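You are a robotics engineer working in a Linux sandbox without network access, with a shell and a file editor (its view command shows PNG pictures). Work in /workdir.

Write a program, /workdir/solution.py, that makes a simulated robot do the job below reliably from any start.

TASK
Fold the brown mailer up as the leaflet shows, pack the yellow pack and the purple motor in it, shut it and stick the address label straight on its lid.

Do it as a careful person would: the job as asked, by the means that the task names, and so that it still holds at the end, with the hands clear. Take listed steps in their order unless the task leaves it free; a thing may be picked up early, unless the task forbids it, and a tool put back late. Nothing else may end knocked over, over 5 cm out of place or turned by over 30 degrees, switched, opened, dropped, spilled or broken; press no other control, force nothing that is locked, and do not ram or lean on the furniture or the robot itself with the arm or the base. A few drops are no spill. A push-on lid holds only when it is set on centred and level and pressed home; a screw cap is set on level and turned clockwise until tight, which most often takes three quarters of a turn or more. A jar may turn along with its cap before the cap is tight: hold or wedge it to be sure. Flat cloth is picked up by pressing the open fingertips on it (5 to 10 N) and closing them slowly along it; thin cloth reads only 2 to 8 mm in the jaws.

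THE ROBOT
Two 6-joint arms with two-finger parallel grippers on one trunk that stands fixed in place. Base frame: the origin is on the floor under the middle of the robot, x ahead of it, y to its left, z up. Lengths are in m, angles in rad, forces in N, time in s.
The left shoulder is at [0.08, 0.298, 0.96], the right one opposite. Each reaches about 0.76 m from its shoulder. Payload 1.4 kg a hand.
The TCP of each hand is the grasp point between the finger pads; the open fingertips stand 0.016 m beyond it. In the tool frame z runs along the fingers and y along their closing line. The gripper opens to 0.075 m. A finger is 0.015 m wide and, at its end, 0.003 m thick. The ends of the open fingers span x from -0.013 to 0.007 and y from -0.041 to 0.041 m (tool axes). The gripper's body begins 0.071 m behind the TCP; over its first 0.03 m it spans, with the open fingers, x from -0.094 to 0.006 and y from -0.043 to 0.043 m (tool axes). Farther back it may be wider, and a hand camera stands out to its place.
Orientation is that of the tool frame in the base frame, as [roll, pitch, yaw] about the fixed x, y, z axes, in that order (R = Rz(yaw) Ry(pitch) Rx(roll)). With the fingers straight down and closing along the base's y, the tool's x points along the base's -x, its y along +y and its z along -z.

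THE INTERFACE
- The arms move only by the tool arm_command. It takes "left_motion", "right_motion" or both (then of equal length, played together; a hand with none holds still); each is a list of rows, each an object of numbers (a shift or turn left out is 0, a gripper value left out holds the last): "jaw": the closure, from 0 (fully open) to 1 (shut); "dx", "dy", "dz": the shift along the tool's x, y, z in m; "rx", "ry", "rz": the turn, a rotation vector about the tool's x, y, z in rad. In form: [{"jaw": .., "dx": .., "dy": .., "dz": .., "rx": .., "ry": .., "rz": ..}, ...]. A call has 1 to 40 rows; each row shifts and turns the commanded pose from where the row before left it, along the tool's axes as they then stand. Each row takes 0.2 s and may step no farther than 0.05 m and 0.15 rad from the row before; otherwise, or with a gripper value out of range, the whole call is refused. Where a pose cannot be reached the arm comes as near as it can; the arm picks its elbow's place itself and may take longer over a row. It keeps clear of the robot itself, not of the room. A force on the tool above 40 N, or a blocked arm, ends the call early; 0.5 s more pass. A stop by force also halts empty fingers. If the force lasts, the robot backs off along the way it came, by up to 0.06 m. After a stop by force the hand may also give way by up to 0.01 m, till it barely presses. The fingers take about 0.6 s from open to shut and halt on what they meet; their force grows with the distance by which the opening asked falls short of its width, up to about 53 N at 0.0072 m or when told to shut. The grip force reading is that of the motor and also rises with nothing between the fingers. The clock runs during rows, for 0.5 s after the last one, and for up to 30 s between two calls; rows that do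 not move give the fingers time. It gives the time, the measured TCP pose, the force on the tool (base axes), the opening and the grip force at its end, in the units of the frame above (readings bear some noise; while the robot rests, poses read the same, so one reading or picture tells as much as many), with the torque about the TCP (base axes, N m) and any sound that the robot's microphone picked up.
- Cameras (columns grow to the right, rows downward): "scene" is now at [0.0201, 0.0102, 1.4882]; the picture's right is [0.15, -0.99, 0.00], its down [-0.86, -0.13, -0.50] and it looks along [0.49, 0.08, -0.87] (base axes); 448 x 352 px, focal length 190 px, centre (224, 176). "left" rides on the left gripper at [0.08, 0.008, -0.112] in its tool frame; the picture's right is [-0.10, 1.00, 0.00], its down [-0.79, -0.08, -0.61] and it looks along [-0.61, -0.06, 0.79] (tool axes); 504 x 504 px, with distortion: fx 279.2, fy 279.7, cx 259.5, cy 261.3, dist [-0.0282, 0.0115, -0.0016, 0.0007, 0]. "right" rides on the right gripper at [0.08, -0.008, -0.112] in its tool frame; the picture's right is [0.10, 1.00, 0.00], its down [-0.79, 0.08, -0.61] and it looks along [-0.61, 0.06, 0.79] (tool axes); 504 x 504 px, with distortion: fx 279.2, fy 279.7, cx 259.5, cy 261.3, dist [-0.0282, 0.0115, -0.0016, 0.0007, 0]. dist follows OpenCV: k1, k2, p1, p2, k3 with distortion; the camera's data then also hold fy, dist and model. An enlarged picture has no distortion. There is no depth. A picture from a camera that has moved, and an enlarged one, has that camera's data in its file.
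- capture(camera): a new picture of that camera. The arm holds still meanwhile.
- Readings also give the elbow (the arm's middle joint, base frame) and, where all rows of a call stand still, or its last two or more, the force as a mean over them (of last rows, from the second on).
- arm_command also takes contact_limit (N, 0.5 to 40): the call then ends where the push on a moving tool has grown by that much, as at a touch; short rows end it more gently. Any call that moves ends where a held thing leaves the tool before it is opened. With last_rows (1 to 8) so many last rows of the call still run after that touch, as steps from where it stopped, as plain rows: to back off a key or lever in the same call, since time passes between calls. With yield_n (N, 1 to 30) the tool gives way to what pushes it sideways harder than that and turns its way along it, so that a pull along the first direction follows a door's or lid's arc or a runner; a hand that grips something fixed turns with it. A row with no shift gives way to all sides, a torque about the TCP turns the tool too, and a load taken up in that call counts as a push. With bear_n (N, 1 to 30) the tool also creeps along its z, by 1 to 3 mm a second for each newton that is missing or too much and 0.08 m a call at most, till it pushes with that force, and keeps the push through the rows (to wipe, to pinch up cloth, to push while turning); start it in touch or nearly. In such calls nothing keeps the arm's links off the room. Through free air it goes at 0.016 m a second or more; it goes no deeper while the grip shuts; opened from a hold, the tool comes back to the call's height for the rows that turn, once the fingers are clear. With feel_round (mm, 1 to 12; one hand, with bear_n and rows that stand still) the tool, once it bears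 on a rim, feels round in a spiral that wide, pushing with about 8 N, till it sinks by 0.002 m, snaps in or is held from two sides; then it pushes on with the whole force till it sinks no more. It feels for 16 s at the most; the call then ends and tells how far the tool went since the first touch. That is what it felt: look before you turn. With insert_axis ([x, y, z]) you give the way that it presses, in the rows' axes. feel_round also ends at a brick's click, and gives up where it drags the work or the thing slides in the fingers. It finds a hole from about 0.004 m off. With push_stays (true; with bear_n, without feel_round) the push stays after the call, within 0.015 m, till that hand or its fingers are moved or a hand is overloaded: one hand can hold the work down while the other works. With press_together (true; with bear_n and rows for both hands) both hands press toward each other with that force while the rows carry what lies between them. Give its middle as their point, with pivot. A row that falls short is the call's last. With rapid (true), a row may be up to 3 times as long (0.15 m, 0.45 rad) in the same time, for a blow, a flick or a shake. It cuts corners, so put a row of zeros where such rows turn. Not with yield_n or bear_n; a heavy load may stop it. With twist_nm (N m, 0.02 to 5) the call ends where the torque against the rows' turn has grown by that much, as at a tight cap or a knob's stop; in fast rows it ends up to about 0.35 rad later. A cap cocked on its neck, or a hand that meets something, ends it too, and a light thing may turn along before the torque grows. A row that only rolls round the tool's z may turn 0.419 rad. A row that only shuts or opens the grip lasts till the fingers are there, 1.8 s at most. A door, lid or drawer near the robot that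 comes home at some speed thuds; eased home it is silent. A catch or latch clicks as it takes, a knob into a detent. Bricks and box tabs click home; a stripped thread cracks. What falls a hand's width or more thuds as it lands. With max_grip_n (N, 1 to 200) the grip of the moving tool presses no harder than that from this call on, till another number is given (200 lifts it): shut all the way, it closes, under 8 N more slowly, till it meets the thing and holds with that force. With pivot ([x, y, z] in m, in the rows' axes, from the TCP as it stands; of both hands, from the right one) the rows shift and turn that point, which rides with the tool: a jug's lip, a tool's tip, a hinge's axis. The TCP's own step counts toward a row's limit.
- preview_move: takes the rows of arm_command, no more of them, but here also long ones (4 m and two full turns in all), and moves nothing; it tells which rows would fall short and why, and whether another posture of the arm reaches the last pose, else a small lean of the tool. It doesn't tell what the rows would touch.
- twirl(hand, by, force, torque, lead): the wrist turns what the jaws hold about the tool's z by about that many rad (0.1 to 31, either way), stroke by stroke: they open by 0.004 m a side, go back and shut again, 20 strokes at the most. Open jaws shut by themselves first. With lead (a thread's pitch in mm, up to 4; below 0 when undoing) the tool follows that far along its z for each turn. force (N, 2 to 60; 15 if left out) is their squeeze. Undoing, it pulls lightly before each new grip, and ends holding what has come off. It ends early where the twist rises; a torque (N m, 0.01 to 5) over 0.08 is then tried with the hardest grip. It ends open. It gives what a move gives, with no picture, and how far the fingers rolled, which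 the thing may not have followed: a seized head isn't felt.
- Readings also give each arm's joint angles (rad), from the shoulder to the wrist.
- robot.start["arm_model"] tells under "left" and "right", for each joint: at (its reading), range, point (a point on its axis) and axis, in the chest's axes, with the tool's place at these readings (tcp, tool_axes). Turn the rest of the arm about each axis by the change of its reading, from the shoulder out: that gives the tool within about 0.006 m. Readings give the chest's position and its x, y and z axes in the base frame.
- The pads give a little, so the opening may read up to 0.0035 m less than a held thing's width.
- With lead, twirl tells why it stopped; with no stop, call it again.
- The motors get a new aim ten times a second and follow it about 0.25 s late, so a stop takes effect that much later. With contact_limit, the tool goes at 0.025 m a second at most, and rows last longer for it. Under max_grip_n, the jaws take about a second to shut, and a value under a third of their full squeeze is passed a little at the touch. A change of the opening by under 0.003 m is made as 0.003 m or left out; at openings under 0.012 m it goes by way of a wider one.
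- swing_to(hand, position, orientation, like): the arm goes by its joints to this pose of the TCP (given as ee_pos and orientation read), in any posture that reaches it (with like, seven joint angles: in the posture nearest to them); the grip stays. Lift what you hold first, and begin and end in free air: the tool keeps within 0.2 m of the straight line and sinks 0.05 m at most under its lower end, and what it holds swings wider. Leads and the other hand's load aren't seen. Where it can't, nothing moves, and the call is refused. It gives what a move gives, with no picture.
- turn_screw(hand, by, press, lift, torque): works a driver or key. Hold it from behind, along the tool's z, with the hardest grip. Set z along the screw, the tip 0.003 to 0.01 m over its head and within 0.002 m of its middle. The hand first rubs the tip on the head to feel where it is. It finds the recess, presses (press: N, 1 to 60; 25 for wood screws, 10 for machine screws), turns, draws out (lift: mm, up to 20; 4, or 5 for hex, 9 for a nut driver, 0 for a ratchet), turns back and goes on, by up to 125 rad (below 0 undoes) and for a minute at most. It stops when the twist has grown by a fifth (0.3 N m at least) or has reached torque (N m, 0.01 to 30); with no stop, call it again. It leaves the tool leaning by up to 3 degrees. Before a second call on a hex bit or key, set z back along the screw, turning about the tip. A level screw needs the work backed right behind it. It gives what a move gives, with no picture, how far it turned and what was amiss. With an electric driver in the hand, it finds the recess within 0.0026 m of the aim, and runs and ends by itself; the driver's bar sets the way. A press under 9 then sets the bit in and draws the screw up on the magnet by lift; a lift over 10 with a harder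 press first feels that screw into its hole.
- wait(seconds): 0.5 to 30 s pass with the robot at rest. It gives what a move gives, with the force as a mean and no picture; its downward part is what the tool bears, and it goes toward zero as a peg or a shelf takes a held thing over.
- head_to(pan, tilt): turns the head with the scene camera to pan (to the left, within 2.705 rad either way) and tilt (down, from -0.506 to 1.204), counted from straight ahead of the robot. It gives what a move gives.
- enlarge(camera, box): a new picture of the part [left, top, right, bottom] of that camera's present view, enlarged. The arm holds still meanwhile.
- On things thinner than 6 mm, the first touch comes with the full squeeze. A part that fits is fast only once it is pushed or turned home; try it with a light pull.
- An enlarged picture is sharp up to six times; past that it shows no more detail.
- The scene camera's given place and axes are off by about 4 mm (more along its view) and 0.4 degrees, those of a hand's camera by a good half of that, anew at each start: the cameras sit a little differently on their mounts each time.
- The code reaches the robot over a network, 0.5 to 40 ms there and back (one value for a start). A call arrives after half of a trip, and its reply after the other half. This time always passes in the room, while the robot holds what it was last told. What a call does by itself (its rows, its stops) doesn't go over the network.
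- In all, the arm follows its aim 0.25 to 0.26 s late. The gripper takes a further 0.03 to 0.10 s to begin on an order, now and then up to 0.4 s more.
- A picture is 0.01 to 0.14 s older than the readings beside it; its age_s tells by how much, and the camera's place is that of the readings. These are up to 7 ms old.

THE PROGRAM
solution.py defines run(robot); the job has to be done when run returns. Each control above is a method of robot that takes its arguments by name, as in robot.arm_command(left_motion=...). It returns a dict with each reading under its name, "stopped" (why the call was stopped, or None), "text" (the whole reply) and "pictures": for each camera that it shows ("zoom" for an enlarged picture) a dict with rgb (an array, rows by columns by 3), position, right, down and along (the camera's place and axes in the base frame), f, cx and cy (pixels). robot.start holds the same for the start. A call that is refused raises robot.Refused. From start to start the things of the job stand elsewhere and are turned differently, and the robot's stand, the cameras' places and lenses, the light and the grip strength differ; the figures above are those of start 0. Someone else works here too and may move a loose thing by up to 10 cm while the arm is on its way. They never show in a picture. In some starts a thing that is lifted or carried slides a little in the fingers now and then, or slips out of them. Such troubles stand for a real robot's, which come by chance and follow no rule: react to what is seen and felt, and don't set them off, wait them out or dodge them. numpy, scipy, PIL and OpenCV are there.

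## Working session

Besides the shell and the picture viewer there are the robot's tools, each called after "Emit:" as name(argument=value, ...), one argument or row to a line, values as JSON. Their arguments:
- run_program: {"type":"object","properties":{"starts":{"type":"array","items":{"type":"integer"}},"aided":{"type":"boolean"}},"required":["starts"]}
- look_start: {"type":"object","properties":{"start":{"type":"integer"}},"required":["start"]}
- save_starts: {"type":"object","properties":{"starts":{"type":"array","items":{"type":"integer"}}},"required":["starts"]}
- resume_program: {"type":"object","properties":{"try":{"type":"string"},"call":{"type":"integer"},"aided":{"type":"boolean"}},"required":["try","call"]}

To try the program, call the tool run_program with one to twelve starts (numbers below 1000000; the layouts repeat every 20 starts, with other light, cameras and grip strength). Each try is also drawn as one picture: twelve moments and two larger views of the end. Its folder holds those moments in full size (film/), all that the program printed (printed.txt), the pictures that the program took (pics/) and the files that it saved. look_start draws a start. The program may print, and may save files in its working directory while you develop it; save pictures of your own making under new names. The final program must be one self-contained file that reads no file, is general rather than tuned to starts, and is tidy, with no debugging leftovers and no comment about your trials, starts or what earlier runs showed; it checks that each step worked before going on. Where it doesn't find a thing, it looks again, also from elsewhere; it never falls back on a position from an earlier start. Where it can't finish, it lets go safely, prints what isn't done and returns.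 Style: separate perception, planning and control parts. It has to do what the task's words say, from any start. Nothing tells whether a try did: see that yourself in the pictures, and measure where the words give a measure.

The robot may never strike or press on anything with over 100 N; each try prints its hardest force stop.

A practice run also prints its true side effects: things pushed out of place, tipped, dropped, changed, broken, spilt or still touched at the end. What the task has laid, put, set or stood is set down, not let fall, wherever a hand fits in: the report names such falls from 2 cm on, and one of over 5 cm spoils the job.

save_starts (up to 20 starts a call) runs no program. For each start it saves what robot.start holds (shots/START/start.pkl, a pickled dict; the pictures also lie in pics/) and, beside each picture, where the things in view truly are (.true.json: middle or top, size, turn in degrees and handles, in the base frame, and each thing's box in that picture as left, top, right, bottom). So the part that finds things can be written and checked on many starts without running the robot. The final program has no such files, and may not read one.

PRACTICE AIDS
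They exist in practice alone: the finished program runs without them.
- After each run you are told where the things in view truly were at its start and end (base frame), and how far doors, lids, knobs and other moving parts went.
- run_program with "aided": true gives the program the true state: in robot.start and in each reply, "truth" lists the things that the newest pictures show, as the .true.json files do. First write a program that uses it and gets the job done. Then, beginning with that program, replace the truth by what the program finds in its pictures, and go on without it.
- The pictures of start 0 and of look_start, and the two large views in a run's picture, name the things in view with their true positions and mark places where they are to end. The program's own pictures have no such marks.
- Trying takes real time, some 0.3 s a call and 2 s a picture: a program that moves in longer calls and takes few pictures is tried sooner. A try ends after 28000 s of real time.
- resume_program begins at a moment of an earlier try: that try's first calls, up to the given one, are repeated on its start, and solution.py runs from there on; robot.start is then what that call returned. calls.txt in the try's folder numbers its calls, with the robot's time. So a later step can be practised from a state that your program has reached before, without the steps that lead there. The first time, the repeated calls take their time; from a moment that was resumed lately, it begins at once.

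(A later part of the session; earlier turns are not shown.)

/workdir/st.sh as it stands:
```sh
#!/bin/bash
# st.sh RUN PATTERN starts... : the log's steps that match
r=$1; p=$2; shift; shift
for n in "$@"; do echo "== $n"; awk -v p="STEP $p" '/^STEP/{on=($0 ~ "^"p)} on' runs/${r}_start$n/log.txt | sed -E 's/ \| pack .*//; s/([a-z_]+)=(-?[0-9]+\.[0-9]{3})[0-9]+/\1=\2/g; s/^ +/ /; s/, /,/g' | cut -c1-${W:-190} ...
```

Emit:
run_program(
  starts=[2,12,14,15,16,17,18,19,0,4],
  aided=true,
)

```text
start 2: the program ran to its end; ended at 1256 s after 518 calls; force stops 0; side effects: none; picture: runs/076_start2/film.png
truly, at the start (base frame, m): brown mailer middle [0.483, 0.034, 0.75], turned 43.0 degrees; yellow pack middle [0.574, 0.303, 0.762], turned -67.0 degrees; brown mailer inside top [0.481, 0.037, 0.752], turned 43.0 degrees; purple motor middle [0.33, 0.331, 0.767], turned 87.0 degrees; address label middle [0.416, -0.242, 0.824], turned -90.0 degrees; brown mailer left inner wall middle [0.347, -0.094, 0.75], turned to -0.0 degrees (shut 90.0, open 0.0); brown mailer tuck flap middle [0.316, 0.213, 0.75], turned to -0.0 degrees (shut 90.0, open 0.0); brown mailer left wall top middle [0.373, -0.07, 0.75], turned to -0.0 degrees (shut 90.0, open 0.0); brown mailer lid middle [0.37, 0.156, 0.75], turned to -0.0 degrees (shut 90.0, open 0.0); brown mailer left outer wall middle [0.399, -0.045, 0.75], turned to -0.0 degrees (shut 90.0, open 0.0); brown mailer right lid wing middle [0.44, 0.221, 0.75], turned to 0.0 degrees (shut 90.0, open 0.0); brown mailer left back ear middle [0.352, 0.024, 0.75], turned to 0.0 degrees (shut 90.0, open 0.0); brown mailer left lid wing middle [0.3, 0.09, 0.75], turned to 0.0 degrees (shut 90.0, open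 0.0); brown mailer back wall middle [0.426, 0.096, 0.75], turned to -0.0 degrees (shut 90.0, open 0.0); brown mailer left front ear middle [0.465, -0.096, 0.75], turned to -0.0 degrees (shut 90.0, open 0.0); brown mailer right back ear middle [0.502, 0.164, 0.75], turned to 0.0 degrees (shut 90.0, open 0.0)
truly, at the end (base frame, m): purple motor middle [0.459, -0.001, 0.77], turned -105.0 degrees; address label middle [0.458, -0.029, 0.815], turned -94.0 degrees; label feeder middle [0.459, -0.242, 0.786], turned -90.0 degrees; model lighthouse middle [0.59, -0.71, 0.866], turned -90.0 degrees; teal platter middle [0.59, -0.71, 0.814], turned -90.0 degrees
truly, parts that move: brown mailer left inner wall turns from 90 (shut) to 0 (open) degrees: -0 at the start, -0 to 111.8 on the way, 87.6 at the end; brown mailer tuck flap turns from 90 (shut) to 0 (open) degrees: -0 at the start, -4.3 to 103.6 on the way, 88.1 at the end; brown mailer left wall top turns from 90 (shut) to 0 (open) degrees: -0 at the start, -0 to 97.7 on the way, 91.8 at the end; brown mailer lid turns from 90 (shut) to 0 (open) degrees: -0 at the start, -7.4 to 91.5 on the way, 91.5 at the end; brown mailer left outer wall turns from 90 (shut) to 0 (open) degrees: -0 at the start, -0 to 90.4 on the way, 89.6 at the end; brown mailer right lid wing turns from 90 (shut) to 0 (open) degrees: 0 at the start, 0 to 167 on the way, 99.3 at the end; brown mailer left back ear turns from 90 (shut) to 0 (open) degrees: 0 at the start, -28.9 to 155.2 on the way, 89.5 at the end; brown mailer left lid wing turns from 90 (shut) to 0 (open) degrees: 0 at the start, -1.3 to 166.8 on the way, 99.1 at the end
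STOP ('smooth_label', ())

start 12: the program ran to its end; ended at 710 s after 298 calls; force stops 0; side effects: none; picture: runs/076_start12/film.png
truly, at the start (base frame, m): brown mailer middle [0.357, 0.029, 0.75], turned -91.0 degrees; yellow pack middle [0.504, 0.251, 0.762], turned -137.0 degrees; brown mailer inside top [0.361, 0.029, 0.752], turned -91.0 degrees; purple motor middle [0.288, 0.35, 0.767], turned 112.0 degrees; address label middle [0.355, -0.286, 0.824], turned -91.0 degrees; brown mailer right front ear middle [0.273, -0.072, 0.75], turned to -0.0 degrees (shut 90.0, open 0.0); brown mailer left inner wall middle [0.36, 0.216, 0.75], turned to -0.0 degrees (shut 90.0, open 0.0); brown mailer left wall top middle [0.359, 0.181, 0.75], turned to -0.0 degrees (shut 90.0, open 0.0); brown mailer front wall middle [0.273, 0.031, 0.75], turned to 0.0 degrees (shut 90.0, open 0.0); brown mailer right outer wall middle [0.355, -0.087, 0.75], turned to 0.0 degrees (shut 90.0, open 0.0); brown mailer left outer wall middle [0.359, 0.145, 0.75], turned to -0.0 degrees (shut 90.0, open 0.0); brown mailer left front ear middle [0.276, 0.133, 0.75], turned to -0.0 degrees (shut 90.0, open 0.0); brown mailer right wall top middle [0.355, -0.122, 0.75], turned to -0.0 degrees (shut 90.0, open 0.0); brown mailer right inner wall middle [0.354, -0.157, 0.75], turned to -0.0 degrees (shut 90.0, open 0.0); brown mailer left back ear middle [0.441, 0.131, 0.75], turned to 0.0 degrees (shut 90.0, open 0.0); brown mailer right back ear middle [0.438, -0.074, 0.75], turned to 0.0 degrees (shut 90.0, open 0.0)
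truly, at the end (base frame, m): brown mailer middle [0.401, 0.149, 0.75], turned -81.0 degrees; yellow pack middle [0.504, 0.251, 0.762], turned -137.0 degrees; brown mailer inside top [0.405, 0.149, 0.752], turned -81.0 degrees; purple motor middle [0.289, 0.35, 0.767], turned 112.0 degrees; address label middle [0.355, -0.286, 0.824], turned -91.0 degrees; brown mailer right wall top middle [0.414, 0.07, 0.816], turned to 90.2 degrees (shut 90.0, open 0.0); brown mailer right lid wing middle [0.469, 0.063, 0.865], turned to 0.3 degrees (shut 90.0, open 0.0); brown mailer right inner wall middle [0.414, 0.073, 0.784], turned to 89.1 degrees (shut 90.0, open 0.0); brown mailer right outer wall middle [0.415, 0.066, 0.783], turned to 89.6 degrees (shut 90.0, open 0.0); brown mailer right front ear middle [0.385, 0.065, 0.782], turned to 89.4 degrees (shut 90.0, open 0.0); brown mailer right back ear middle [0.443, 0.074, 0.782], turned to 89.4 degrees (shut 90.0, open 0.0); brown mailer lid middle [0.454, 0.157, 0.865], turned to -0.0 degrees (shut 90.0, open 0.0); brown mailer front wall middle [0.35, 0.14, 0.783], turned to 89.3 degrees (shut 90.0, open 0.0); brown mailer tuck flap middle [0.455, 0.157, 0.944], turned to 0.0 degrees (shut 90.0, open 0.0); brown mailer back wall middle [0.453, 0.157, 0.783], turned to 89.3 degrees (shut 90.0, open 0.0); parcel board middle [0.432, 0.028, 0.744], turned -91.0 degrees
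truly, parts that move: brown mailer right front ear turns from 90 (shut) to 0 (open) degrees: -0 at the start, -17.3 to 165.8 on the way, 89.4 at the end; brown mailer left inner wall turns from 90 (shut) to 0 (open) degrees: -0 at the start, -0 to 111.2 on the way, 89.5 at the end; brown mailer left wall top turns from 90 (shut) to 0 (open) degrees: -0 at the start, -0.2 to 98 on the way, 89.8 at the end; brown mailer front wall turns from 90 (shut) to 0 (open) degrees: 0 at the start, -0.7 to 142.7 on the way, 89.3 at the end; brown mailer right outer wall turns from 90 (shut) to 0 (open) degrees: 0 at the start, 0 to 90.4 on the way, 89.6 at the end; brown mailer left outer wall turns from 90 (shut) to 0 (open) degrees: -0 at the start, -1.3 to 90.4 on the way, 89.6 at the end; brown mailer left front ear turns from 90 (shut) to 0 (open) degrees: -0 at the start, -17.3 to 162 on the way, 89.4 at the end; brown mailer right wall top turns from 90 (shut) to 0 (open) degrees: -0 at the start, -0 to 98.2 on the way, 90.2 at the end
GAVE UP no free route for the right hand ('seat_side', ('R',))

start 14: the program ran to its end; ended at 868 s after 398 calls; force stops 0; side effects: none; picture: runs/076_start14/film.png
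truly, at the start (base frame, m): brown mailer middle [0.462, -0.015, 0.75], turned -90.0 degrees; yellow pack middle [0.548, 0.306, 0.762], turned 172.0 degrees; brown mailer inside top [0.466, -0.015, 0.752], turned -90.0 degrees; purple motor middle [0.434, 0.329, 0.767], turned 100.0 degrees; address label middle [0.468, -0.33, 0.824], turned -90.0 degrees; brown mailer left front ear middle [0.379, 0.087, 0.75], turned to -0.0 degrees (shut 90.0, open 0.0); label feeder middle [0.511, -0.33, 0.786], turned -90.0 degrees; brown mailer front wall middle [0.379, -0.016, 0.75], turned to 0.0 degrees (shut 90.0, open 0.0); brown mailer left outer wall middle [0.461, 0.101, 0.75], turned to -0.0 degrees (shut 90.0, open 0.0); brown mailer left wall top middle [0.461, 0.136, 0.75], turned to -0.0 degrees (shut 90.0, open 0.0); brown mailer left inner wall middle [0.461, 0.171, 0.75], turned to -0.0 degrees (shut 90.0, open 0.0); brown mailer right inner wall middle [0.464, -0.202, 0.75], turned to -0.0 degrees (shut 90.0, open 0.0); brown mailer right front ear middle [0.381, -0.119, 0.75], turned to -0.0 degrees (shut 90.0, open 0.0); brown mailer right wall top middle [0.464, -0.167, 0.75], turned to -0.0 degrees (shut 90.0, open 0.0); brown mailer left back ear middle [0.544, 0.088, 0.75], turned to 0.0 degrees (shut 90.0, open 0.0); parcel board middle [0.537, -0.015, 0.744], turned -90.0 degrees
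truly, at the end (base frame, m): brown mailer middle [0.417, 0.014, 0.75], turned -91.0 degrees; yellow pack middle [0.421, -0.025, 0.765], turned -179.0 degrees; brown mailer inside top [0.421, 0.014, 0.752], turned -91.0 degrees; purple motor middle [0.38, 0.356, 0.767], turned -87.0 degrees; address label middle [0.468, -0.33, 0.824], turned -90.0 degrees; label feeder middle [0.511, -0.33, 0.786], turned -90.0 degrees
truly, parts that move: brown mailer left front ear turns from 90 (shut) to 0 (open) degrees: -0 at the start, -12.5 to 162.9 on the way, 89.4 at the end; brown mailer front wall turns from 90 (shut) to 0 (open) degrees: 0 at the start, 0 to 141 on the way, 89.3 at the end; brown mailer left outer wall turns from 90 (shut) to 0 (open) degrees: -0 at the start, -0.6 to 90.4 on the way, 89.6 at the end; brown mailer left wall top turns from 90 (shut) to 0 (open) degrees: -0 at the start, -0.2 to 98 on the way, 90.3 at the end; brown mailer left inner wall turns from 90 (shut) to 0 (open) degrees: -0 at the start, -0 to 109.4 on the way, 89 at the end; brown mailer right inner wall turns from 90 (shut) to 0 (open) degrees: -0 at the start, -0 to 111.8 on the way, 88.9 at the end; brown mailer right front ear turns from 90 (shut) to 0 (open) degrees: -0 at the start, -12.5 to 162 on the way, 89.4 at the end; brown mailer right wall top turns from 90 (shut) to 0 (open) degrees: -0 at the start, -0 to 98.1 on the way, 90.5 at the end
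STOP ('pack', ('motor',))

start 15: the program ran to its end; ended at 913 s after 472 calls; force stops 0; side effects: none; picture: runs/076_start15/film.png
truly, at the start (base frame, m): brown mailer middle [0.359, 0.187, 0.75], turned -104.0 degrees; yellow pack middle [0.532, 0.365, 0.762], turned -111.0 degrees; brown mailer inside top [0.363, 0.186, 0.752], turned -104.0 degrees; purple motor middle [0.467, 0.465, 0.767], turned 154.0 degrees; address label middle [0.365, -0.217, 0.824], turned -90.0 degrees; brown mailer left front ear middle [0.303, 0.307, 0.75], turned to -0.0 degrees (shut 90.0, open 0.0); brown mailer right inner wall middle [0.314, 0.006, 0.75], turned to -0.0 degrees (shut 90.0, open 0.0); brown mailer right wall top middle [0.323, 0.04, 0.75], turned to -0.0 degrees (shut 90.0, open 0.0); brown mailer front wall middle [0.278, 0.207, 0.75], turned to 0.0 degrees (shut 90.0, open 0.0); brown mailer right outer wall middle [0.331, 0.075, 0.75], turned to 0.0 degrees (shut 90.0, open 0.0); brown mailer left outer wall middle [0.387, 0.3, 0.75], turned to -0.0 degrees (shut 90.0, open 0.0); brown mailer left wall top middle [0.395, 0.335, 0.75], turned to -0.0 degrees (shut 90.0, open 0.0); brown mailer right front ear middle [0.254, 0.107, 0.75], turned to -0.0 degrees (shut 90.0, open 0.0); brown mailer left inner wall middle [0.404, 0.369, 0.75], turned to -0.0 degrees (shut 90.0, open 0.0); brown mailer right back ear middle [0.415, 0.068, 0.75], turned to 0.0 degrees (shut 90.0, open 0.0); brown mailer left back ear middle [0.464, 0.267, 0.75], turned to 0.0 degrees (shut 90.0, open 0.0)
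truly, at the end (base frame, m): brown mailer middle [0.422, 0.057, 0.75], turned -90.0 degrees; yellow pack middle [0.426, 0.021, 0.765], turned -176.0 degrees; brown mailer inside top [0.426, 0.057, 0.752], turned -90.0 degrees; purple motor middle [0.467, 0.465, 0.767], turned 154.0 degrees; address label middle [0.365, -0.217, 0.824], turned -90.0 degrees; model lighthouse middle [0.54, -0.66, 0.866], turned -90.0 degrees; label feeder middle [0.408, -0.217, 0.786], turned -90.0 degrees; teal platter middle [0.54, -0.66, 0.814], turned -90.0 degrees
truly, parts that move: brown mailer left front ear turns from 90 (shut) to 0 (open) degrees: -0 at the start, -14.7 to 171.7 on the way, 89.5 at the end; brown mailer right inner wall turns from 90 (shut) to 0 (open) degrees: -0 at the start, -0 to 111 on the way, 90.9 at the end; brown mailer right wall top turns from 90 (shut) to 0 (open) degrees: -0 at the start, -0 to 89.4 on the way, 88.4 at the end; brown mailer front wall turns from 90 (shut) to 0 (open) degrees: 0 at the start, 0 to 142 on the way, 89.1 at the end; brown mailer right outer wall turns from 90 (shut) to 0 (open) degrees: 0 at the start, 0 to 90.3 on the way, 89.6 at the end; brown mailer left outer wall turns from 90 (shut) to 0 (open) degrees: -0 at the start, -0 to 90.3 on the way, 89.7 at the end; brown mailer left wall top turns from 90 (shut) to 0 (open) degrees: -0 at the start, -0.2 to 81.5 on the way, 77.8 at the end; brown mailer right front ear turns from 90 (shut) to 0 (open) degrees: -0 at the start, -14.7 to 163.2 on the way, 89.4 at the end
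STOP ('pack', ('motor',))

start 16: the program ran to its end; ended at 775 s after 303 calls; force stops 0; side effects: post label feed tipped; picture: runs/076_start16/film.png
truly, at the start (base frame, m): brown mailer middle [0.463, 0.169, 0.75], turned -91.0 degrees; yellow pack middle [0.624, 0.355, 0.762], turned -179.0 degrees; brown mailer inside top [0.467, 0.169, 0.752], turned -91.0 degrees; purple motor middle [0.509, 0.501, 0.767], turned -86.0 degrees; address label middle [0.463, -0.146, 0.824], turned -91.0 degrees; brown mailer left front ear middle [0.381, 0.273, 0.75], turned to -0.0 degrees (shut 90.0, open 0.0); brown mailer right front ear middle [0.379, 0.068, 0.75], turned to -0.0 degrees (shut 90.0, open 0.0); brown mailer left inner wall middle [0.465, 0.356, 0.75], turned to -0.0 degrees (shut 90.0, open 0.0); brown mailer left wall top middle [0.464, 0.321, 0.75], turned to -0.0 degrees (shut 90.0, open 0.0); brown mailer left outer wall middle [0.464, 0.285, 0.75], turned to -0.0 degrees (shut 90.0, open 0.0); brown mailer right inner wall middle [0.461, -0.017, 0.75], turned to -0.0 degrees (shut 90.0, open 0.0); brown mailer right wall top middle [0.462, 0.018, 0.75], turned to -0.0 degrees (shut 90.0, open 0.0); brown mailer right outer wall middle [0.462, 0.053, 0.75], turned to 0.0 degrees (shut 90.0, open 0.0); brown mailer front wall middle [0.379, 0.17, 0.75], turned to 0.0 degrees (shut 90.0, open 0.0); brown mailer left back ear middle [0.546, 0.271, 0.75], turned to 0.0 degrees (shut 90.0, open 0.0); label feeder middle [0.506, -0.146, 0.786], turned -91.0 degrees
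truly, at the end (base frame, m): brown mailer middle [0.397, 0.171, 0.75], turned -89.0 degrees; yellow pack middle [0.624, 0.355, 0.762], turned -179.0 degrees; brown mailer inside top [0.401, 0.171, 0.752], turned -89.0 degrees; purple motor middle [0.509, 0.501, 0.767], turned -86.0 degrees; address label middle [0.455, -0.342, 0.741], turned 87.0 degrees; brown mailer right wall top middle [0.398, 0.091, 0.815], turned to 90.7 degrees (shut 90.0, open 0.0); brown mailer right lid wing middle [0.448, 0.077, 0.865], turned to 7.8 degrees (shut 90.0, open 0.0); brown mailer right inner wall middle [0.398, 0.095, 0.784], turned to 88.7 degrees (shut 90.0, open 0.0); brown mailer right outer wall middle [0.399, 0.087, 0.783], turned to 89.6 degrees (shut 90.0, open 0.0); brown mailer right back ear middle [0.428, 0.092, 0.782], turned to 89.4 degrees (shut 90.0, open 0.0); brown mailer lid middle [0.449, 0.172, 0.865], turned to 0.4 degrees (shut 90.0, open 0.0); brown mailer front wall middle [0.345, 0.17, 0.783], turned to 89.3 degrees (shut 90.0, open 0.0); brown mailer tuck flap middle [0.45, 0.172, 0.944], turned to 0.0 degrees (shut 90.0, open 0.0); brown mailer back wall middle [0.448, 0.172, 0.783], turned to 89.3 degrees (shut 90.0, open 0.0); brown mailer left wall top middle [0.395, 0.251, 0.815], turned to 91.1 degrees (shut 90.0, open 0.0); brown mailer left inner wall middle [0.395, 0.247, 0.784], turned to 88.3 degrees (shut 90.0, open 0.0)
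truly, parts that move: brown mailer left front ear turns from 90 (shut) to 0 (open) degrees: -0 at the start, -12 to 163.3 on the way, 89.4 at the end; brown mailer right front ear turns from 90 (shut) to 0 (open) degrees: -0 at the start, -12 to 158.5 on the way, 89.4 at the end; brown mailer left inner wall turns from 90 (shut) to 0 (open) degrees: -0 at the start, -0 to 108.1 on the way, 88.3 at the end; brown mailer left wall top turns from 90 (shut) to 0 (open) degrees: -0 at the start, -0.3 to 98.1 on the way, 91.1 at the end; brown mailer left outer wall turns from 90 (shut) to 0 (open) degrees: -0 at the start, -0.2 to 90.4 on the way, 89.6 at the end; brown mailer right inner wall turns from 90 (shut) to 0 (open) degrees: -0 at the start, -0 to 105.3 on the way, 88.7 at the end; brown mailer right wall top turns from 90 (shut) to 0 (open) degrees: -0 at the start, -0 to 98.2 on the way, 90.7 at the end; brown mailer right outer wall turns from 90 (shut) to 0 (open) degrees: 0 at the start, -0.5 to 89.7 on the way, 89.6 at the end
GAVE UP no free route for the right hand ('seat_side', ('R',))

start 17: the program ran to its end; ended at 319 s after 134 calls; force stops 0; side effects: none; picture: runs/076_start17/film.png
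truly, at the start (base frame, m): brown mailer middle [0.519, -0.087, 0.75], turned 32.0 degrees; yellow pack middle [0.679, 0.183, 0.762], turned -111.0 degrees; brown mailer inside top [0.517, -0.084, 0.752], turned 32.0 degrees; purple motor middle [0.427, 0.308, 0.767], turned 130.0 degrees; address label middle [0.468, -0.375, 0.824], turned -90.0 degrees; brown mailer left inner wall middle [0.361, -0.186, 0.75], turned to -0.0 degrees (shut 90.0, open 0.0); brown mailer left wall top middle [0.39, -0.168, 0.75], turned to -0.0 degrees (shut 90.0, open 0.0); brown mailer left back ear middle [0.388, -0.072, 0.75], turned to 0.0 degrees (shut 90.0, open 0.0); brown mailer left outer wall middle [0.421, -0.149, 0.75], turned to -0.0 degrees (shut 90.0, open 0.0); brown mailer left lid wing middle [0.35, 0.003, 0.75], turned to 0.0 degrees (shut 90.0, open 0.0); brown mailer left front ear middle [0.476, -0.211, 0.75], turned to -0.0 degrees (shut 90.0, open 0.0); brown mailer tuck flap middle [0.389, 0.121, 0.75], turned to -0.0 degrees (shut 90.0, open 0.0); brown mailer back wall middle [0.474, -0.016, 0.75], turned to -0.0 degrees (shut 90.0, open 0.0); brown mailer lid middle [0.431, 0.054, 0.75], turned to -0.0 degrees (shut 90.0, open 0.0); parcel board middle [0.54, -0.06, 0.744], turned -90.0 degrees; brown mailer front wall middle [0.563, -0.158, 0.75], turned to 0.0 degrees (shut 90.0, open 0.0)
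truly, at the end (base frame, m): brown mailer middle [0.523, -0.094, 0.778], turned 35.0 degrees; yellow pack middle [0.679, 0.183, 0.762], turned -111.0 degrees; brown mailer inside top [0.52, -0.091, 0.777], turned 35.0 degrees; purple motor middle [0.427, 0.308, 0.767], turned 130.0 degrees; address label middle [0.468, -0.375, 0.824], turned -90.0 degrees; label feeder middle [0.511, -0.375, 0.786], turned -90.0 degrees; brown mailer left inner wall middle [0.37, -0.201, 0.778], turned to -0.0 degrees (shut 90.0, open 0.0); brown mailer left wall top middle [0.398, -0.181, 0.778], turned to -0.0 degrees (shut 90.0, open 0.0); brown mailer left front ear middle [0.46, -0.183, 0.836], turned to -12.8 degrees (shut 90.0, open 0.0); brown mailer left outer wall middle [0.428, -0.161, 0.778], turned to 0.0 degrees (shut 90.0, open 0.0); brown mailer left back ear middle [0.396, -0.092, 0.751], turned to 0.2 degrees (shut 90.0, open 0.0)
truly, parts that move: brown mailer left inner wall turns from 90 (shut) to 0 (open) degrees: -0 at the start, -0 to -0 on the way, -0 at the end; brown mailer left wall top turns from 90 (shut) to 0 (open) degrees: -0 at the start, -0 to -0 on the way, -0 at the end; brown mailer left back ear turns from 90 (shut) to 0 (open) degrees: 0 at the start, 0 to 0.2 on the way, 0.2 at the end; brown mailer left outer wall turns from 90 (shut) to 0 (open) degrees: -0 at the start, -0 to 0.6 on the way, 0 at the end; brown mailer left lid wing turns from 90 (shut) to 0 (open) degrees: 0 at the start, 0 to 0.2 on the way, 0.2 at the end; brown mailer left front ear turns from 90 (shut) to 0 (open) degrees: -0 at the start, -27.2 to -0 on the way, -12.8 at the end; brown mailer tuck flap turns from 90 (shut) to 0 (open) degrees: -0 at the start,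 -0 to -0 on the way, -0 at the end; brown mailer back wall turns from 90 (shut) to 0 (open) degrees: -0 at the start, -0 to 78.2 on the way, 32 at the end
STOP ('crease_back', ())

start 18: the program ran to its end; ended at 1087 s after 515 calls; force stops 0; side effects: none; picture: runs/076_start18/film.png
truly, at the start (base frame, m): brown mailer middle [0.456, -0.061, 0.75], turned -90.0 degrees; yellow pack middle [0.659, 0.127, 0.762], turned 132.0 degrees; brown mailer inside top [0.46, -0.061, 0.752], turned -90.0 degrees; purple motor middle [0.438, 0.283, 0.767], turned -167.0 degrees; address label middle [0.461, -0.376, 0.824], turned -90.0 degrees; brown mailer left front ear middle [0.373, 0.041, 0.75], turned to -0.0 degrees (shut 90.0, open 0.0); brown mailer left wall top middle [0.456, 0.091, 0.75], turned to -0.0 degrees (shut 90.0, open 0.0); brown mailer left outer wall middle [0.456, 0.055, 0.75], turned to -0.0 degrees (shut 90.0, open 0.0); brown mailer left inner wall middle [0.455, 0.126, 0.75], turned to -0.0 degrees (shut 90.0, open 0.0); brown mailer front wall middle [0.373, -0.061, 0.75], turned to 0.0 degrees (shut 90.0, open 0.0); brown mailer right front ear middle [0.375, -0.164, 0.75], turned to -0.0 degrees (shut 90.0, open 0.0); brown mailer left back ear middle [0.538, 0.042, 0.75], turned to 0.0 degrees (shut 90.0, open 0.0); brown mailer right outer wall middle [0.457, -0.177, 0.75], turned to 0.0 degrees (shut 90.0, open 0.0); brown mailer right wall top middle [0.457, -0.213, 0.75], turned to -0.0 degrees (shut 90.0, open 0.0); brown mailer right inner wall middle [0.458, -0.248, 0.75], turned to -0.0 degrees (shut 90.0, open 0.0); parcel board middle [0.531, -0.06, 0.744], turned -90.0 degrees
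truly, at the end (base frame, m): brown mailer middle [0.422, 0.024, 0.75], turned -89.0 degrees; yellow pack middle [0.426, -0.016, 0.765], turned 180.0 degrees; brown mailer inside top [0.426, 0.024, 0.752], turned -89.0 degrees; purple motor middle [0.438, 0.283, 0.767], turned -167.0 degrees; address label middle [0.461, -0.376, 0.824], turned -90.0 degrees; label feeder middle [0.504, -0.376, 0.786], turned -90.0 degrees
truly, parts that move: brown mailer left front ear turns from 90 (shut) to 0 (open) degrees: -0 at the start, -17.7 to 161.9 on the way, 89.4 at the end; brown mailer left wall top turns from 90 (shut) to 0 (open) degrees: -0 at the start, -0.2 to 94.2 on the way, 90.9 at the end; brown mailer left outer wall turns from 90 (shut) to 0 (open) degrees: -0 at the start, -0 to 90.3 on the way, 89.6 at the end; brown mailer left inner wall turns from 90 (shut) to 0 (open) degrees: -0 at the start, -0 to 110.8 on the way, 88.5 at the end; brown mailer front wall turns from 90 (shut) to 0 (open) degrees: 0 at the start, -0.8 to 142.8 on the way, 89.3 at the end; brown mailer right front ear turns from 90 (shut) to 0 (open) degrees: -0 at the start, -17.7 to 160 on the way, 89.4 at the end; brown mailer left back ear turns from 90 (shut) to 0 (open) degrees: 0 at the start, -33.3 to 161.2 on the way, 89.4 at the end; brown mailer right outer wall turns from 90 (shut) to 0 (open) degrees: 0 at the start, 0 to 90.4 on the way, 89.6 at the end
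STOP ('pack', ('motor',))

start 19: the program ran to its end; ended at 916 s after 356 calls; force stops 1, the hardest at 40 N; side effects: none; picture: runs/076_start19/film.png
truly, at the start (base frame, m): brown mailer middle [0.402, -0.1, 0.75], turned -69.0 degrees; yellow pack middle [0.479, 0.215, 0.762], turned 52.0 degrees; brown mailer inside top [0.406, -0.098, 0.752], turned -69.0 degrees; purple motor middle [0.346, 0.281, 0.767], turned 150.0 degrees; address label middle [0.414, -0.394, 0.824], turned -89.0 degrees; brown mailer front wall middle [0.324, -0.13, 0.75], turned to 0.0 degrees (shut 90.0, open 0.0); brown mailer right front ear middle [0.362, -0.225, 0.75], turned to -0.0 degrees (shut 90.0, open 0.0); brown mailer left inner wall middle [0.334, 0.074, 0.75], turned to -0.0 degrees (shut 90.0, open 0.0); brown mailer left wall top middle [0.347, 0.042, 0.75], turned to -0.0 degrees (shut 90.0, open 0.0); brown mailer left front ear middle [0.288, -0.034, 0.75], turned to -0.0 degrees (shut 90.0, open 0.0); brown mailer left outer wall middle [0.36, 0.008, 0.75], turned to -0.0 degrees (shut 90.0, open 0.0); brown mailer right outer wall middle [0.444, -0.208, 0.75], turned to 0.0 degrees (shut 90.0, open 0.0); brown mailer right wall top middle [0.457, -0.241, 0.75], turned to -0.0 degrees (shut 90.0, open 0.0); brown mailer back wall middle [0.48, -0.069, 0.75], turned to -0.0 degrees (shut 90.0, open 0.0); brown mailer left back ear middle [0.442, 0.026, 0.75], turned to 0.0 degrees (shut 90.0, open 0.0); parcel board middle [0.483, -0.078, 0.744], turned -89.0 degrees
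truly, at the end (base frame, m): brown mailer middle [0.48, 0.071, 0.75], turned -88.0 degrees; yellow pack middle [0.48, 0.215, 0.762], turned 52.0 degrees; brown mailer inside top [0.484, 0.071, 0.752], turned -88.0 degrees; purple motor middle [0.346, 0.281, 0.767], turned 150.0 degrees; address label middle [0.414, -0.394, 0.824], turned -89.0 degrees; label feeder middle [0.457, -0.393, 0.786], turned -89.0 degrees
truly, parts that move: brown mailer front wall turns from 90 (shut) to 0 (open) degrees: 0 at the start, -0.2 to 141.2 on the way, 89.4 at the end; brown mailer right front ear turns from 90 (shut) to 0 (open) degrees: -0 at the start, -13 to 161.9 on the way, 89 at the end; brown mailer left inner wall turns from 90 (shut) to 0 (open) degrees: -0 at the start, -0 to 112.2 on the way, 90.8 at the end; brown mailer left wall top turns from 90 (shut) to 0 (open) degrees: -0 at the start, -0.4 to 89.9 on the way, 88.5 at the end; brown mailer left front ear turns from 90 (shut) to 0 (open) degrees: -0 at the start, -13 to 165.7 on the way, 89.4 at the end; brown mailer left outer wall turns from 90 (shut) to 0 (open) degrees: -0 at the start, -0 to 90.4 on the way, 89.6 at the end; brown mailer right outer wall turns from 90 (shut) to 0 (open) degrees: 0 at the start, 0 to 90.4 on the way, 55.1 at the end; brown mailer right wall top turns from 90 (shut) to 0 (open) degrees: -0 at the start, -0 to 99.2 on the way, 54.5 at the end
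STOP ('roll_side', ('R',))

start 0: the program ran to its end; ended at 1048 s after 462 calls; force stops 0; side effects: none; picture: runs/076_start0/film.png
truly, at the start (base frame, m): brown mailer middle [0.392, 0.072, 0.75], turned -72.0 degrees; yellow pack middle [0.349, 0.377, 0.762], turned -173.0 degrees; brown mailer inside top [0.395, 0.073, 0.752], turned -72.0 degrees; purple motor middle [0.447, 0.414, 0.767], turned 127.0 degrees; address label middle [0.41, -0.261, 0.824], turned -90.0 degrees; brown mailer left inner wall middle [0.334, 0.25, 0.75], turned to -0.0 degrees (shut 90.0, open 0.0); brown mailer left wall top middle [0.345, 0.217, 0.75], turned to -0.0 degrees (shut 90.0, open 0.0); brown mailer right front ear middle [0.345, -0.051, 0.75], turned to -0.0 degrees (shut 90.0, open 0.0); brown mailer front wall middle [0.312, 0.046, 0.75], turned to 0.0 degrees (shut 90.0, open 0.0); brown mailer left outer wall middle [0.356, 0.182, 0.75], turned to -0.0 degrees (shut 90.0, open 0.0); brown mailer left back ear middle [0.439, 0.195, 0.75], turned to 0.0 degrees (shut 90.0, open 0.0); brown mailer left front ear middle [0.282, 0.144, 0.75], turned to -0.0 degrees (shut 90.0, open 0.0); brown mailer right outer wall middle [0.427, -0.038, 0.75], turned to 0.0 degrees (shut 90.0, open 0.0); brown mailer left lid wing middle [0.52, 0.214, 0.75], turned to 0.0 degrees (shut 90.0, open 0.0); brown mailer right wall top middle [0.439, -0.072, 0.75], turned to -0.0 degrees (shut 90.0, open 0.0); brown mailer right inner wall middle [0.449, -0.106, 0.75], turned to -0.0 degrees (shut 90.0, open 0.0)
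truly, at the end (base frame, m): purple motor middle [0.461, 0.053, 0.77], turned -92.0 degrees; address label middle [0.466, 0.025, 0.815], turned -83.0 degrees; label feeder middle [0.454, -0.26, 0.786], turned -90.0 degrees; model lighthouse middle [0.59, -0.71, 0.866], turned -90.0 degrees; teal platter middle [0.59, -0.71, 0.814], turned -90.0 degrees
truly, parts that move: brown mailer left inner wall turns from 90 (shut) to 0 (open) degrees: -0 at the start, -0 to 109.7 on the way, 89.7 at the end; brown mailer left wall top turns from 90 (shut) to 0 (open) degrees: -0 at the start, -0 to 98 on the way, 89.6 at the end; brown mailer right front ear turns from 90 (shut) to 0 (open) degrees: -0 at the start, -16.9 to 163.5 on the way, 89.5 at the end; brown mailer front wall turns from 90 (shut) to 0 (open) degrees: 0 at the start, -0.6 to 142.5 on the way, 89.2 at the end; brown mailer left outer wall turns from 90 (shut) to 0 (open) degrees: -0 at the start, -0 to 90.4 on the way, 89.6 at the end; brown mailer left back ear turns from 90 (shut) to 0 (open) degrees: 0 at the start, -35.8 to 152.8 on the way, 89.5 at the end; brown mailer left front ear turns from 90 (shut) to 0 (open) degrees: -0 at the start, -16.9 to 164.2 on the way, 89.5 at the end; brown mailer right outer wall turns from 90 (shut) to 0 (open) degrees: 0 at the start, 0 to 90.4 on the way, 89.6 at the end
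STOP ('smooth_label', ())

start 4: the program ran to its end; ended at 834 s after 337 calls; force stops 0; side effects: none; picture: runs/076_start4/film.png
truly, at the start (base frame, m): brown mailer middle [0.358, 0.193, 0.75], turned -90.0 degrees; yellow pack middle [0.531, 0.51, 0.762], turned 68.0 degrees; brown mailer inside top [0.362, 0.193, 0.752], turned -90.0 degrees; purple motor middle [0.263, 0.405, 0.767], turned 130.0 degrees; address label middle [0.358, -0.122, 0.824], turned -90.0 degrees; brown mailer right front ear middle [0.275, 0.091, 0.75], turned to -0.0 degrees (shut 90.0, open 0.0); brown mailer left inner wall middle [0.359, 0.38, 0.75], turned to -0.0 degrees (shut 90.0, open 0.0); brown mailer left wall top middle [0.359, 0.345, 0.75], turned to -0.0 degrees (shut 90.0, open 0.0); brown mailer right wall top middle [0.357, 0.041, 0.75], turned to -0.0 degrees (shut 90.0, open 0.0); brown mailer right inner wall middle [0.356, 0.006, 0.75], turned to -0.0 degrees (shut 90.0, open 0.0); brown mailer right outer wall middle [0.357, 0.077, 0.75], turned to 0.0 degrees (shut 90.0, open 0.0); brown mailer left outer wall middle [0.359, 0.309, 0.75], turned to -0.0 degrees (shut 90.0, open 0.0); brown mailer left front ear middle [0.276, 0.296, 0.75], turned to -0.0 degrees (shut 90.0, open 0.0); brown mailer left back ear middle [0.441, 0.295, 0.75], turned to 0.0 degrees (shut 90.0, open 0.0); brown mailer front wall middle [0.274, 0.194, 0.75], turned to 0.0 degrees (shut 90.0, open 0.0); label feeder middle [0.401, -0.122, 0.786], turned -90.0 degrees
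truly, at the end (base frame, m): brown mailer middle [0.481, 0.186, 0.75], turned -78.0 degrees; yellow pack middle [0.53, 0.51, 0.762], turned 68.0 degrees; brown mailer inside top [0.485, 0.187, 0.752], turned -78.0 degrees; purple motor middle [0.263, 0.406, 0.767], turned 130.0 degrees; address label middle [0.358, -0.122, 0.824], turned -90.0 degrees; model lighthouse middle [0.54, -0.61, 0.866], turned -90.0 degrees; teal platter middle [0.54, -0.61, 0.814], turned -90.0 degrees; brown mailer left lid wing middle [0.513, 0.291, 0.865], turned to -1.3 degrees (shut 90.0, open 0.0); brown mailer left wall top middle [0.464, 0.264, 0.816], turned to 83.9 degrees (shut 90.0, open 0.0); brown mailer left front ear middle [0.436, 0.258, 0.782], turned to 89.5 degrees (shut 90.0, open 0.0); brown mailer left outer wall middle [0.464, 0.268, 0.783], turned to 89.6 degrees (shut 90.0, open 0.0); brown mailer left inner wall middle [0.465, 0.261, 0.785], turned to 95.4 degrees (shut 90.0, open 0.0); brown mailer left back ear middle [0.493, 0.27, 0.782], turned to 89.4 degrees (shut 90.0, open 0.0); label feeder middle [0.401, -0.122, 0.786], turned -90.0 degrees
truly, parts that move: brown mailer right front ear turns from 90 (shut) to 0 (open) degrees: -0 at the start, -8.5 to 158.1 on the way, 89.4 at the end; brown mailer left inner wall turns from 90 (shut) to 0 (open) degrees: -0 at the start, -0 to 111 on the way, 95.4 at the end; brown mailer left wall top turns from 90 (shut) to 0 (open) degrees: -0 at the start, -0 to 98.1 on the way, 83.9 at the end; brown mailer right wall top turns from 90 (shut) to 0 (open) degrees: -0 at the start, -0 to 99.4 on the way, 83.7 at the end; brown mailer right inner wall turns from 90 (shut) to 0 (open) degrees: -0 at the start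, -0 to 98 on the way, 95.6 at the end; brown mailer right outer wall turns from 90 (shut) to 0 (open) degrees: 0 at the start, 0 to 90.4 on the way, 89.6 at the end; brown mailer left outer wall turns from 90 (shut) to 0 (open) degrees: -0 at the start, -0 to 90.4 on the way, 89.6 at the end; brown mailer left front ear turns from 90 (shut) to 0 (open) degrees: -0 at the start, -8.5 to 172 on the way, 89.5 at the end
STOP ('seat_side', ('R',))
```

```bash
cd /workdir
cat > ov.sh <<'EOF'
#!/bin/bash
# overview: steps and troubles on one line per start
r=$1; shift
for n in "$@"; do echo -n "== $n: "; awk '/^STEP/{s=$2; for(i=3;$i!="try";i++) s=s $i; gsub(/fold_|crease_|_side|set_|_wall|_label|_lid/,"",s); gsub(/earback/,"be",s); gsub(/earfront/,"fe",s); printf " %s",s; if($(i+1)>0) printf "#%s@%s",$(i+1),$(i+3)} /TROUBLE/{$1=""; if($2=="Postponed" && NF==2) printf "~"; else {$2=""; printf "[%s]",substr($0,3,38)}} /^(DONE|STOP|GAVE|EXC)/{printf " => %s",$0} END{print ""}' runs/${r}_start$n/log.txt; done
EOF
chmod +x ov.sh; ./ov.sh 076 0 2 4 12 14 15 16 17 18 19
```

```text
== 0:  begin front back back68 beL back68#1@131 beL#1@143 beR feL feR back87 rollL~ rollL seatL rollR~ rollR seatR packpack~ packpack packmotor wingL wingR tuck~ tuck shut stick smooth[no room to press the label on] smooth#1@450[no room to press the label on] smooth#2@456[no room to press the label on] smooth#3@462 => STOP ('smooth_label', ()) t=1047 cpu=302
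== 2:  begin~ begin front back~ back back68 beL~ beL beR~ beR feL feR back87 rollL~ rollL seatL rollR~ rollR seatR packpack~ packpack packmotor wingL wingR wingR#1@417 tuck~ tuck shut shut#1@463[the right hand cannot reach] stick smooth[no room to press the label on] smooth#1@506[no room to press the label on] smooth#2@512[no room to press the label on] smooth#3@518 => STOP ('smooth_label', ()) t=1255 cpu=423
== 4:  begin front~ front back back68 beL beR~ beR feL feR back87 rollL~ rollL seatL rollR~ rollR seatR[the jaws missed the front wall] seatR#1@313[the jaws missed the front wall] seatR#2@325[the jaws missed the front wall] seatR#3@337 => STOP ('seat_side', ('R',)) t=829 cpu=289
== 12:  begin front back back68 beL back68#1@130 beL#1@142 beR[no free route for the right and left h] beR#1@160 feL feR back87 rollL seatL rollR~ rollR seatR[no free route for the right hand] => GAVE UP no free route for the right hand ('seat_side', ('R',)) t=710 cpu=221
== 14:  begin front back back#1@108 back68 beL beR~ beR feL feR back87 rollL~ rollL seatL rollR seatR packpack~ packpack packmotor packmotor#1@350 packmotor#2@373 packmotor#3@398 => STOP ('pack', ('motor',)) t=866 cpu=243
== 15:  begin[the left hand cannot reach] front back back68 beL~ beL beR~ beR feL feR back87 rollL seatL rollR seatR packpack~ packpack packmotor[the motor has been moved] packmotor[the motor has been moved] packmotor[the motor has been moved] packmotor[the motor has been moved] packmotor#1@376[the motor has been moved] packmotor#1@388[the motor has been moved] packmotor#1@400[the motor has been moved] packmotor#1@412[the motor has been moved] packmotor#2@424[the motor has been moved] packmotor#2@436[the motor has been moved] packmotor#2@448[the motor has been moved] packmotor#2@460[the motor has been moved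] packmotor#3@472 => STOP ('pack', ('motor',)) t=909 cpu=294
== 16:  begin front back back#1@106 back68 beL~ beL beR~ beR feL feR back87 rollL seatL rollR~ rollR seatR[no free route for the right hand] => GAVE UP no free route for the right hand ('seat_side', ('R',)) t=775 cpu=253
== 17:  begin front back[the jaws missed the front wall] back#1@106[the jaws missed the front wall] back#2@120[the jaws missed the front wall] back#3@134 => STOP ('crease_back', ()) t=313 cpu=114
== 18:  begin front back back#1@106 back68 beL back68#1@144 beL#1@156 beR~ beR feL feR back87 back87#1@230 rollL seatL rollR~ rollR seatR packpack~ packpack packmotor[the motor has been moved] packmotor[the motor has been moved] packmotor[the motor has been moved] packmotor[the motor has been moved] packmotor#1@419[the motor has been moved] packmotor#1@431[the motor has been moved] packmotor#1@443[the motor has been moved] packmotor#1@455[the motor has been moved] packmotor#2@467[the motor has been moved] packmotor#2@479[the motor has been moved] packmotor#2@491[the motor has been moved] packmotor#2@503[the motor has been moved] packmotor#3@515 => STOP ('pack', ('motor',)) t=1081 cpu=355
== 19:  begin front back back68 beL beR beR#1@142~ beR#1@156 feL feR back87 back87#1@204 back87#2@216 rollL~ rollL seatL rollR[no room to roll the side wall] rollR#1@289~ rollR#1@303[stopped in row 18 (right hand): the fo] rollR#2@325 rollR#3@356 => STOP ('roll_side', ('R',)) t=914 cpu=333
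```

```bash
cd /workdir && W=210 ./st.sh 076 'seat_side R try [01]' 4 12 16 | head -40; W=210 ./st.sh 076 'crease_back try 0' 17 | head; grep -B1 "STEP crease_back try 0" runs/076_start17/log.txt | cut -c1-200
```

```text
== 4
STEP seat_side R try 0 call 301 t=756
 plan seat the side wall right v=0 tilt=17.5 flip=1 room 1 cost 41 0s 
 plan seat the side wall right v=0 tilt=8.32 flip=-0.449 room 17 cost 2 1s ELSEWHERE 476 39 -90.0 fro
 plan move the mailer left u=0.028 skew=-0.000 flip=0.86 room 19 cost 5 4s 
 1 c304 l o26 e[28,1,32] F[0,0,0] | 531 197 -78.0 front=89 back=90 outerL=89 topL=84 feR=89 beR=89 outerR=90 topR=84 innerR=96 wingR=8
 2 c306 l o0 e[27,1,30] F[0,0,0] | 531 197 -78.0 front=89 back=90 outerL=89 topL=84 feR=89 beR=89 outerR=90 topR=84 innerR=96 wingR=8
 TROUBLE Trouble the jaws missed the front wall
 look p312 521 189 -77.6 front=87 back=90 feL=97(!90) beL=92 outerL=89 topL=90(!84) innerL=90 feR=86 beR=80 outerR=88 topR=91 innerR=91 wingR=6 
STEP seat_side R try 1 call 313 t=779
 plan seat the side wall right v=0 tilt=17.5 flip=0.496 room 1 cost 42 0s 
 plan seat the side wall right v=0 tilt=8.74 flip=-0.127 room 17 cost 2 1s ELSEWHERE 476 39 -89.8 fro
 plan move the mailer left u=0.028 skew=-0.000 flip=0.576 room 19 cost 5 4s 
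 1 c316 l o26 e[27,1,33] F[0,0,0] | 531 197 -78.0 front=89 back=90 outerL=89 topL=84 feR=89 beR=89 outerR=90 topR=84 innerR=96 wingR=8
 2 c318 l o0 e[27,0,33] F[-1,0,1] | 531 197 -78.0 front=89 back=90 outerL=89 topL=84 feR=89 beR=89 outerR=90 topR=84 innerR=96 wingR=8
 TROUBLE Trouble the jaws missed the front wall
 look p324 521 189 -77.5 front=87 back=90 feL=96(!90) beL=92 outerL=89 topL=90(!84) innerL=90 feR=86 beR=82 outerR=89 topR=91 innerR=91 wingR=6 
== 12
STEP seat_side R try 0 call 288 t=693
 plan seat the side wall right v=0 tilt=13.9 flip=-0.61 room 18 cost 5 0s 
 1 c291 r o0 e[1,2,4] F[0,0,0] | 452 157 -81.0 front=89 back=89 feR=90 beR=89 outerR=90 topR=82 innerR=98
 2 c293 r o0 e[-3,1,-1] F[-1,1,15] | 452 157 -81.0 front=89 back=89 feR=89 beR=89 outerR=90 topR=90 innerR=89
 4 c294 r o0 e[-2,-1,-6] F[-1,0,-1] | 452 157 -81.0 front=89 back=89 feR=89 beR=89 outerR=90 topR=90 innerR=89
 route right None 0.8s
 route right None 0.8s
 TROUBLE NoRoom no free route for the right hand
 route right None 0.9s
 route right None 0.9s
GAVE UP no free route for the right hand ('seat_side',('R',)) t=710 cpu=221
== 16
STEP seat_side R try 0 call 293 t=758
 plan seat the side wall right v=0 tilt=20.2 flip=-0.875 room 18 cost 6 0s 
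 1 c296 r o0 e[1,-1,4] F[1,0,0] | 448 172 -89.0 front=89 back=89 outerL=90 topL=91 feR=90 beR=89 outerR=90 topR=81 innerR=98 wingR=8
 2 c298 r o0 e[-2,-1,-2] F[0,0,14] | 448 172 -89.0 front=89 back=89 outerL=89 topL=91 feR=89 beR=89 outerR=90 topR=91 innerR=89 wingR=8
 4 c299 r o0 e[-1,-3,-7] F[1,0,-1] | 448 172 -89.0 front=89 back=89 outerL=89 topL=91 feR=89 beR=89 outerR=90 topR=91 innerR=89 wingR=8
 route right None 0.6s
 route right None 0.6s
 TROUBLE NoRoom no free route for the right hand
 route right None 0.3s
 route right None 0.3s
== 17
STEP crease_back try 0 call 92 t=191
 plan fold the back wall right first_u=0.071 last_u=0.062 first_v=0.183 last_v=0.167 follow=0.059 hold_u=0.174 heading=-41.8 tilt=42.6 roll=-50 hold_heading=386 hold_tilt=-38.4 last_heading=42.3 last_tilt=40.5 
 plan fold the back wall left first_u=0.086 last_u=0.054 first_v=0.17 last_v=0.198 follow=0.124 hold_u=0.195 heading=298 tilt=46.8 roll=211 hold_heading=101 hold_tilt=46.6 last_heading=344 last_tilt=40.2 last_r
 plan move the mailer left u=-0.028 skew=-4.58 flip=0.401 room 19 cost 10 2s 
 1 c95 l o26 e[-4,2,3] F[-4,3,0] | 494 -51 33.0 tip=28 front=87 back=31 feL=-13 feR=-13
 2 c97 l o0 e[-3,1,2] F[-2,0,1] | 494 -50 33.0 tip=31 front=86 back=31 feL=-13 feR=-13
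 TROUBLE Trouble the jaws missed the front wall
 look p105 485 -61 33.4 tip=34 front=95(!83) back=35 feL=-2(!-13) 
  look p91 485 -59 33.1 tip=35 front=95(!87) back=36 feL=0(!-13)  | pack 669 172 68 (-3 -1 -1) motor 424 300 130 (3 0 0) feeder 487 -382 -91 (-1 1 -1)
STEP crease_back try 0 call 92 t=191
```

```bash
cd /workdir && W=230 ./st.sh 076 'roll_side R' 16 | sed -E 's/front=[0-9]+ back=[0-9]+ //; s/feL.*innerL=[0-9]+//' | tail -22; grep "look" runs/076_start16/log.txt | sed -E 's/.*(p[0-9]+).*feeder/\1 feeder/' | uniq -f1 | head -12
```

```text
 look p267 444 160 -90.5 front=84(!88) back=88  feR=88 beR=76 wingR=9 
STEP roll_side R try 0 call 268 t=704
 plan roll the side wall right v=-0.012 lean=26.3 first_lean=35 first_across=47.3 across=36.7 hold_u=0.049 hold_skew=-28.7 hold_flip=0.991 room 7 cost 24 9s 
 1 c271 r o12 e[0,1,0] F[0,0,0] l o30 e[2,1,1] F[0,1,1] | 448 162 -90.0 
 2 c273 r o12 e[0,1,0] F[0,1,0] l o3 e[0,0,0] F[1,0,1] | 447 162 -90.0 
 3 c274 r o12 e[0,1,0] F[0,0,0] l o3 e[0,1,0] F[-1,0,12] | 448 162 -90.0 
 7 c275 r o12 e[1,3,3] F[1,0,-2] l o3 e[-3,1,0] F[0,2,6] | 446 164 -90.0  outerR=22 topR=9 innerR=8
 8 c276 r o12 e[1,3,3] F[1,0,-2] l o3 e[-2,2,0] F[-1,0,14] | 446 164 -90.0  outerR=22 topR=9 innerR=8
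 18 c277 r o36 e[2,8,5] F[-2,-2,2] l o3 e[-1,8,0] F[-1,1,14] | 448 176 -87.0  feR=89 beR=89 outerR=89 topR=98 innerR=50
 19 c278 r o28 e[1,9,3] F[-1,-2,2] l o3 e[-1,8,0] F[-1,2,15] | 448 176 -87.0  feR=89 beR=89 outerR=89 topR=98 innerR=61
 20 c279 r o23 e[1,11,7] F[-1,-2,4] l o3 e[-1,8,0] F[-1,2,12] | 448 175 -88.0  feR=89 beR=89 outerR=89 topR=97 innerR=64
 TEXT 280 arm_command ['stopped in row 1 (right hand): the held thing left the tool; the commanded pose is now the measured one']
 21 c281 r o13 e[2,11,7] F[1,1,5] l o3 e[0,8,0] F[0,5,15] | 448 175 -88.0  feR=90 beR=89 outerR=90 topR=70 innerR=105
 TEXT 282 arm_command ['stopped in row 1 (right hand): the held thing left the tool; the commanded pose is now the measured one']
 22 c283 r o10 e[1,9,3] F[1,4,1] l o3 e[0,9,0] F[0,1,12] | 449 175 -88.0  feR=90 beR=90 outerR=90 topR=79 innerR=101
 TEXT 284 arm_command ['heard: click']
 stroke c284 r o19 e[2,3,3] F[0,4,4] l o3 e[0,8,0] F[-1,2,16] | 449 174 -88.0  feR=90 beR=90 outerR=90 topR=81 innerR=100
 eased c285 r o19 e[2,4,4] F[0,2,4] l o3 e[0,8,0] F[0,2,15] | 449 174 -88.0  feR=90 beR=90 outerR=90 topR=81 innerR=100
 23 c286 r o29 e[2,0,8] F[-2,-4,1] l o3 e[0,8,0] F[0,2,14] | 449 174 -88.0  feR=90 beR=89 outerR=90 topR=81 innerR=98
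 24 c287 r o29 e[-1,-3,-5] F[0,1,-1] l o3 e[0,8,0] F[1,3,16] | 449 174 -88.0  feR=90 outerR=90 topR=81 innerR=98 wingR=8
 28 c288 r o29 e[-1,-3,-5] F[0,-1,0] l o30 e[-4,0,-3] F[1,0,-2] | 448 172 -89.0  feR=90 outerR=90 topR=81 innerR=98 wingR=8
 look p292 445 171 -88.5  feR=88 beR=76 outerR=89 topR=90 innerR=98 wingR=8 
p33 feeder 490 -145 -90 (-3 2 -1)
p82 feeder 490 -145 -90 (5 198 -1)
```

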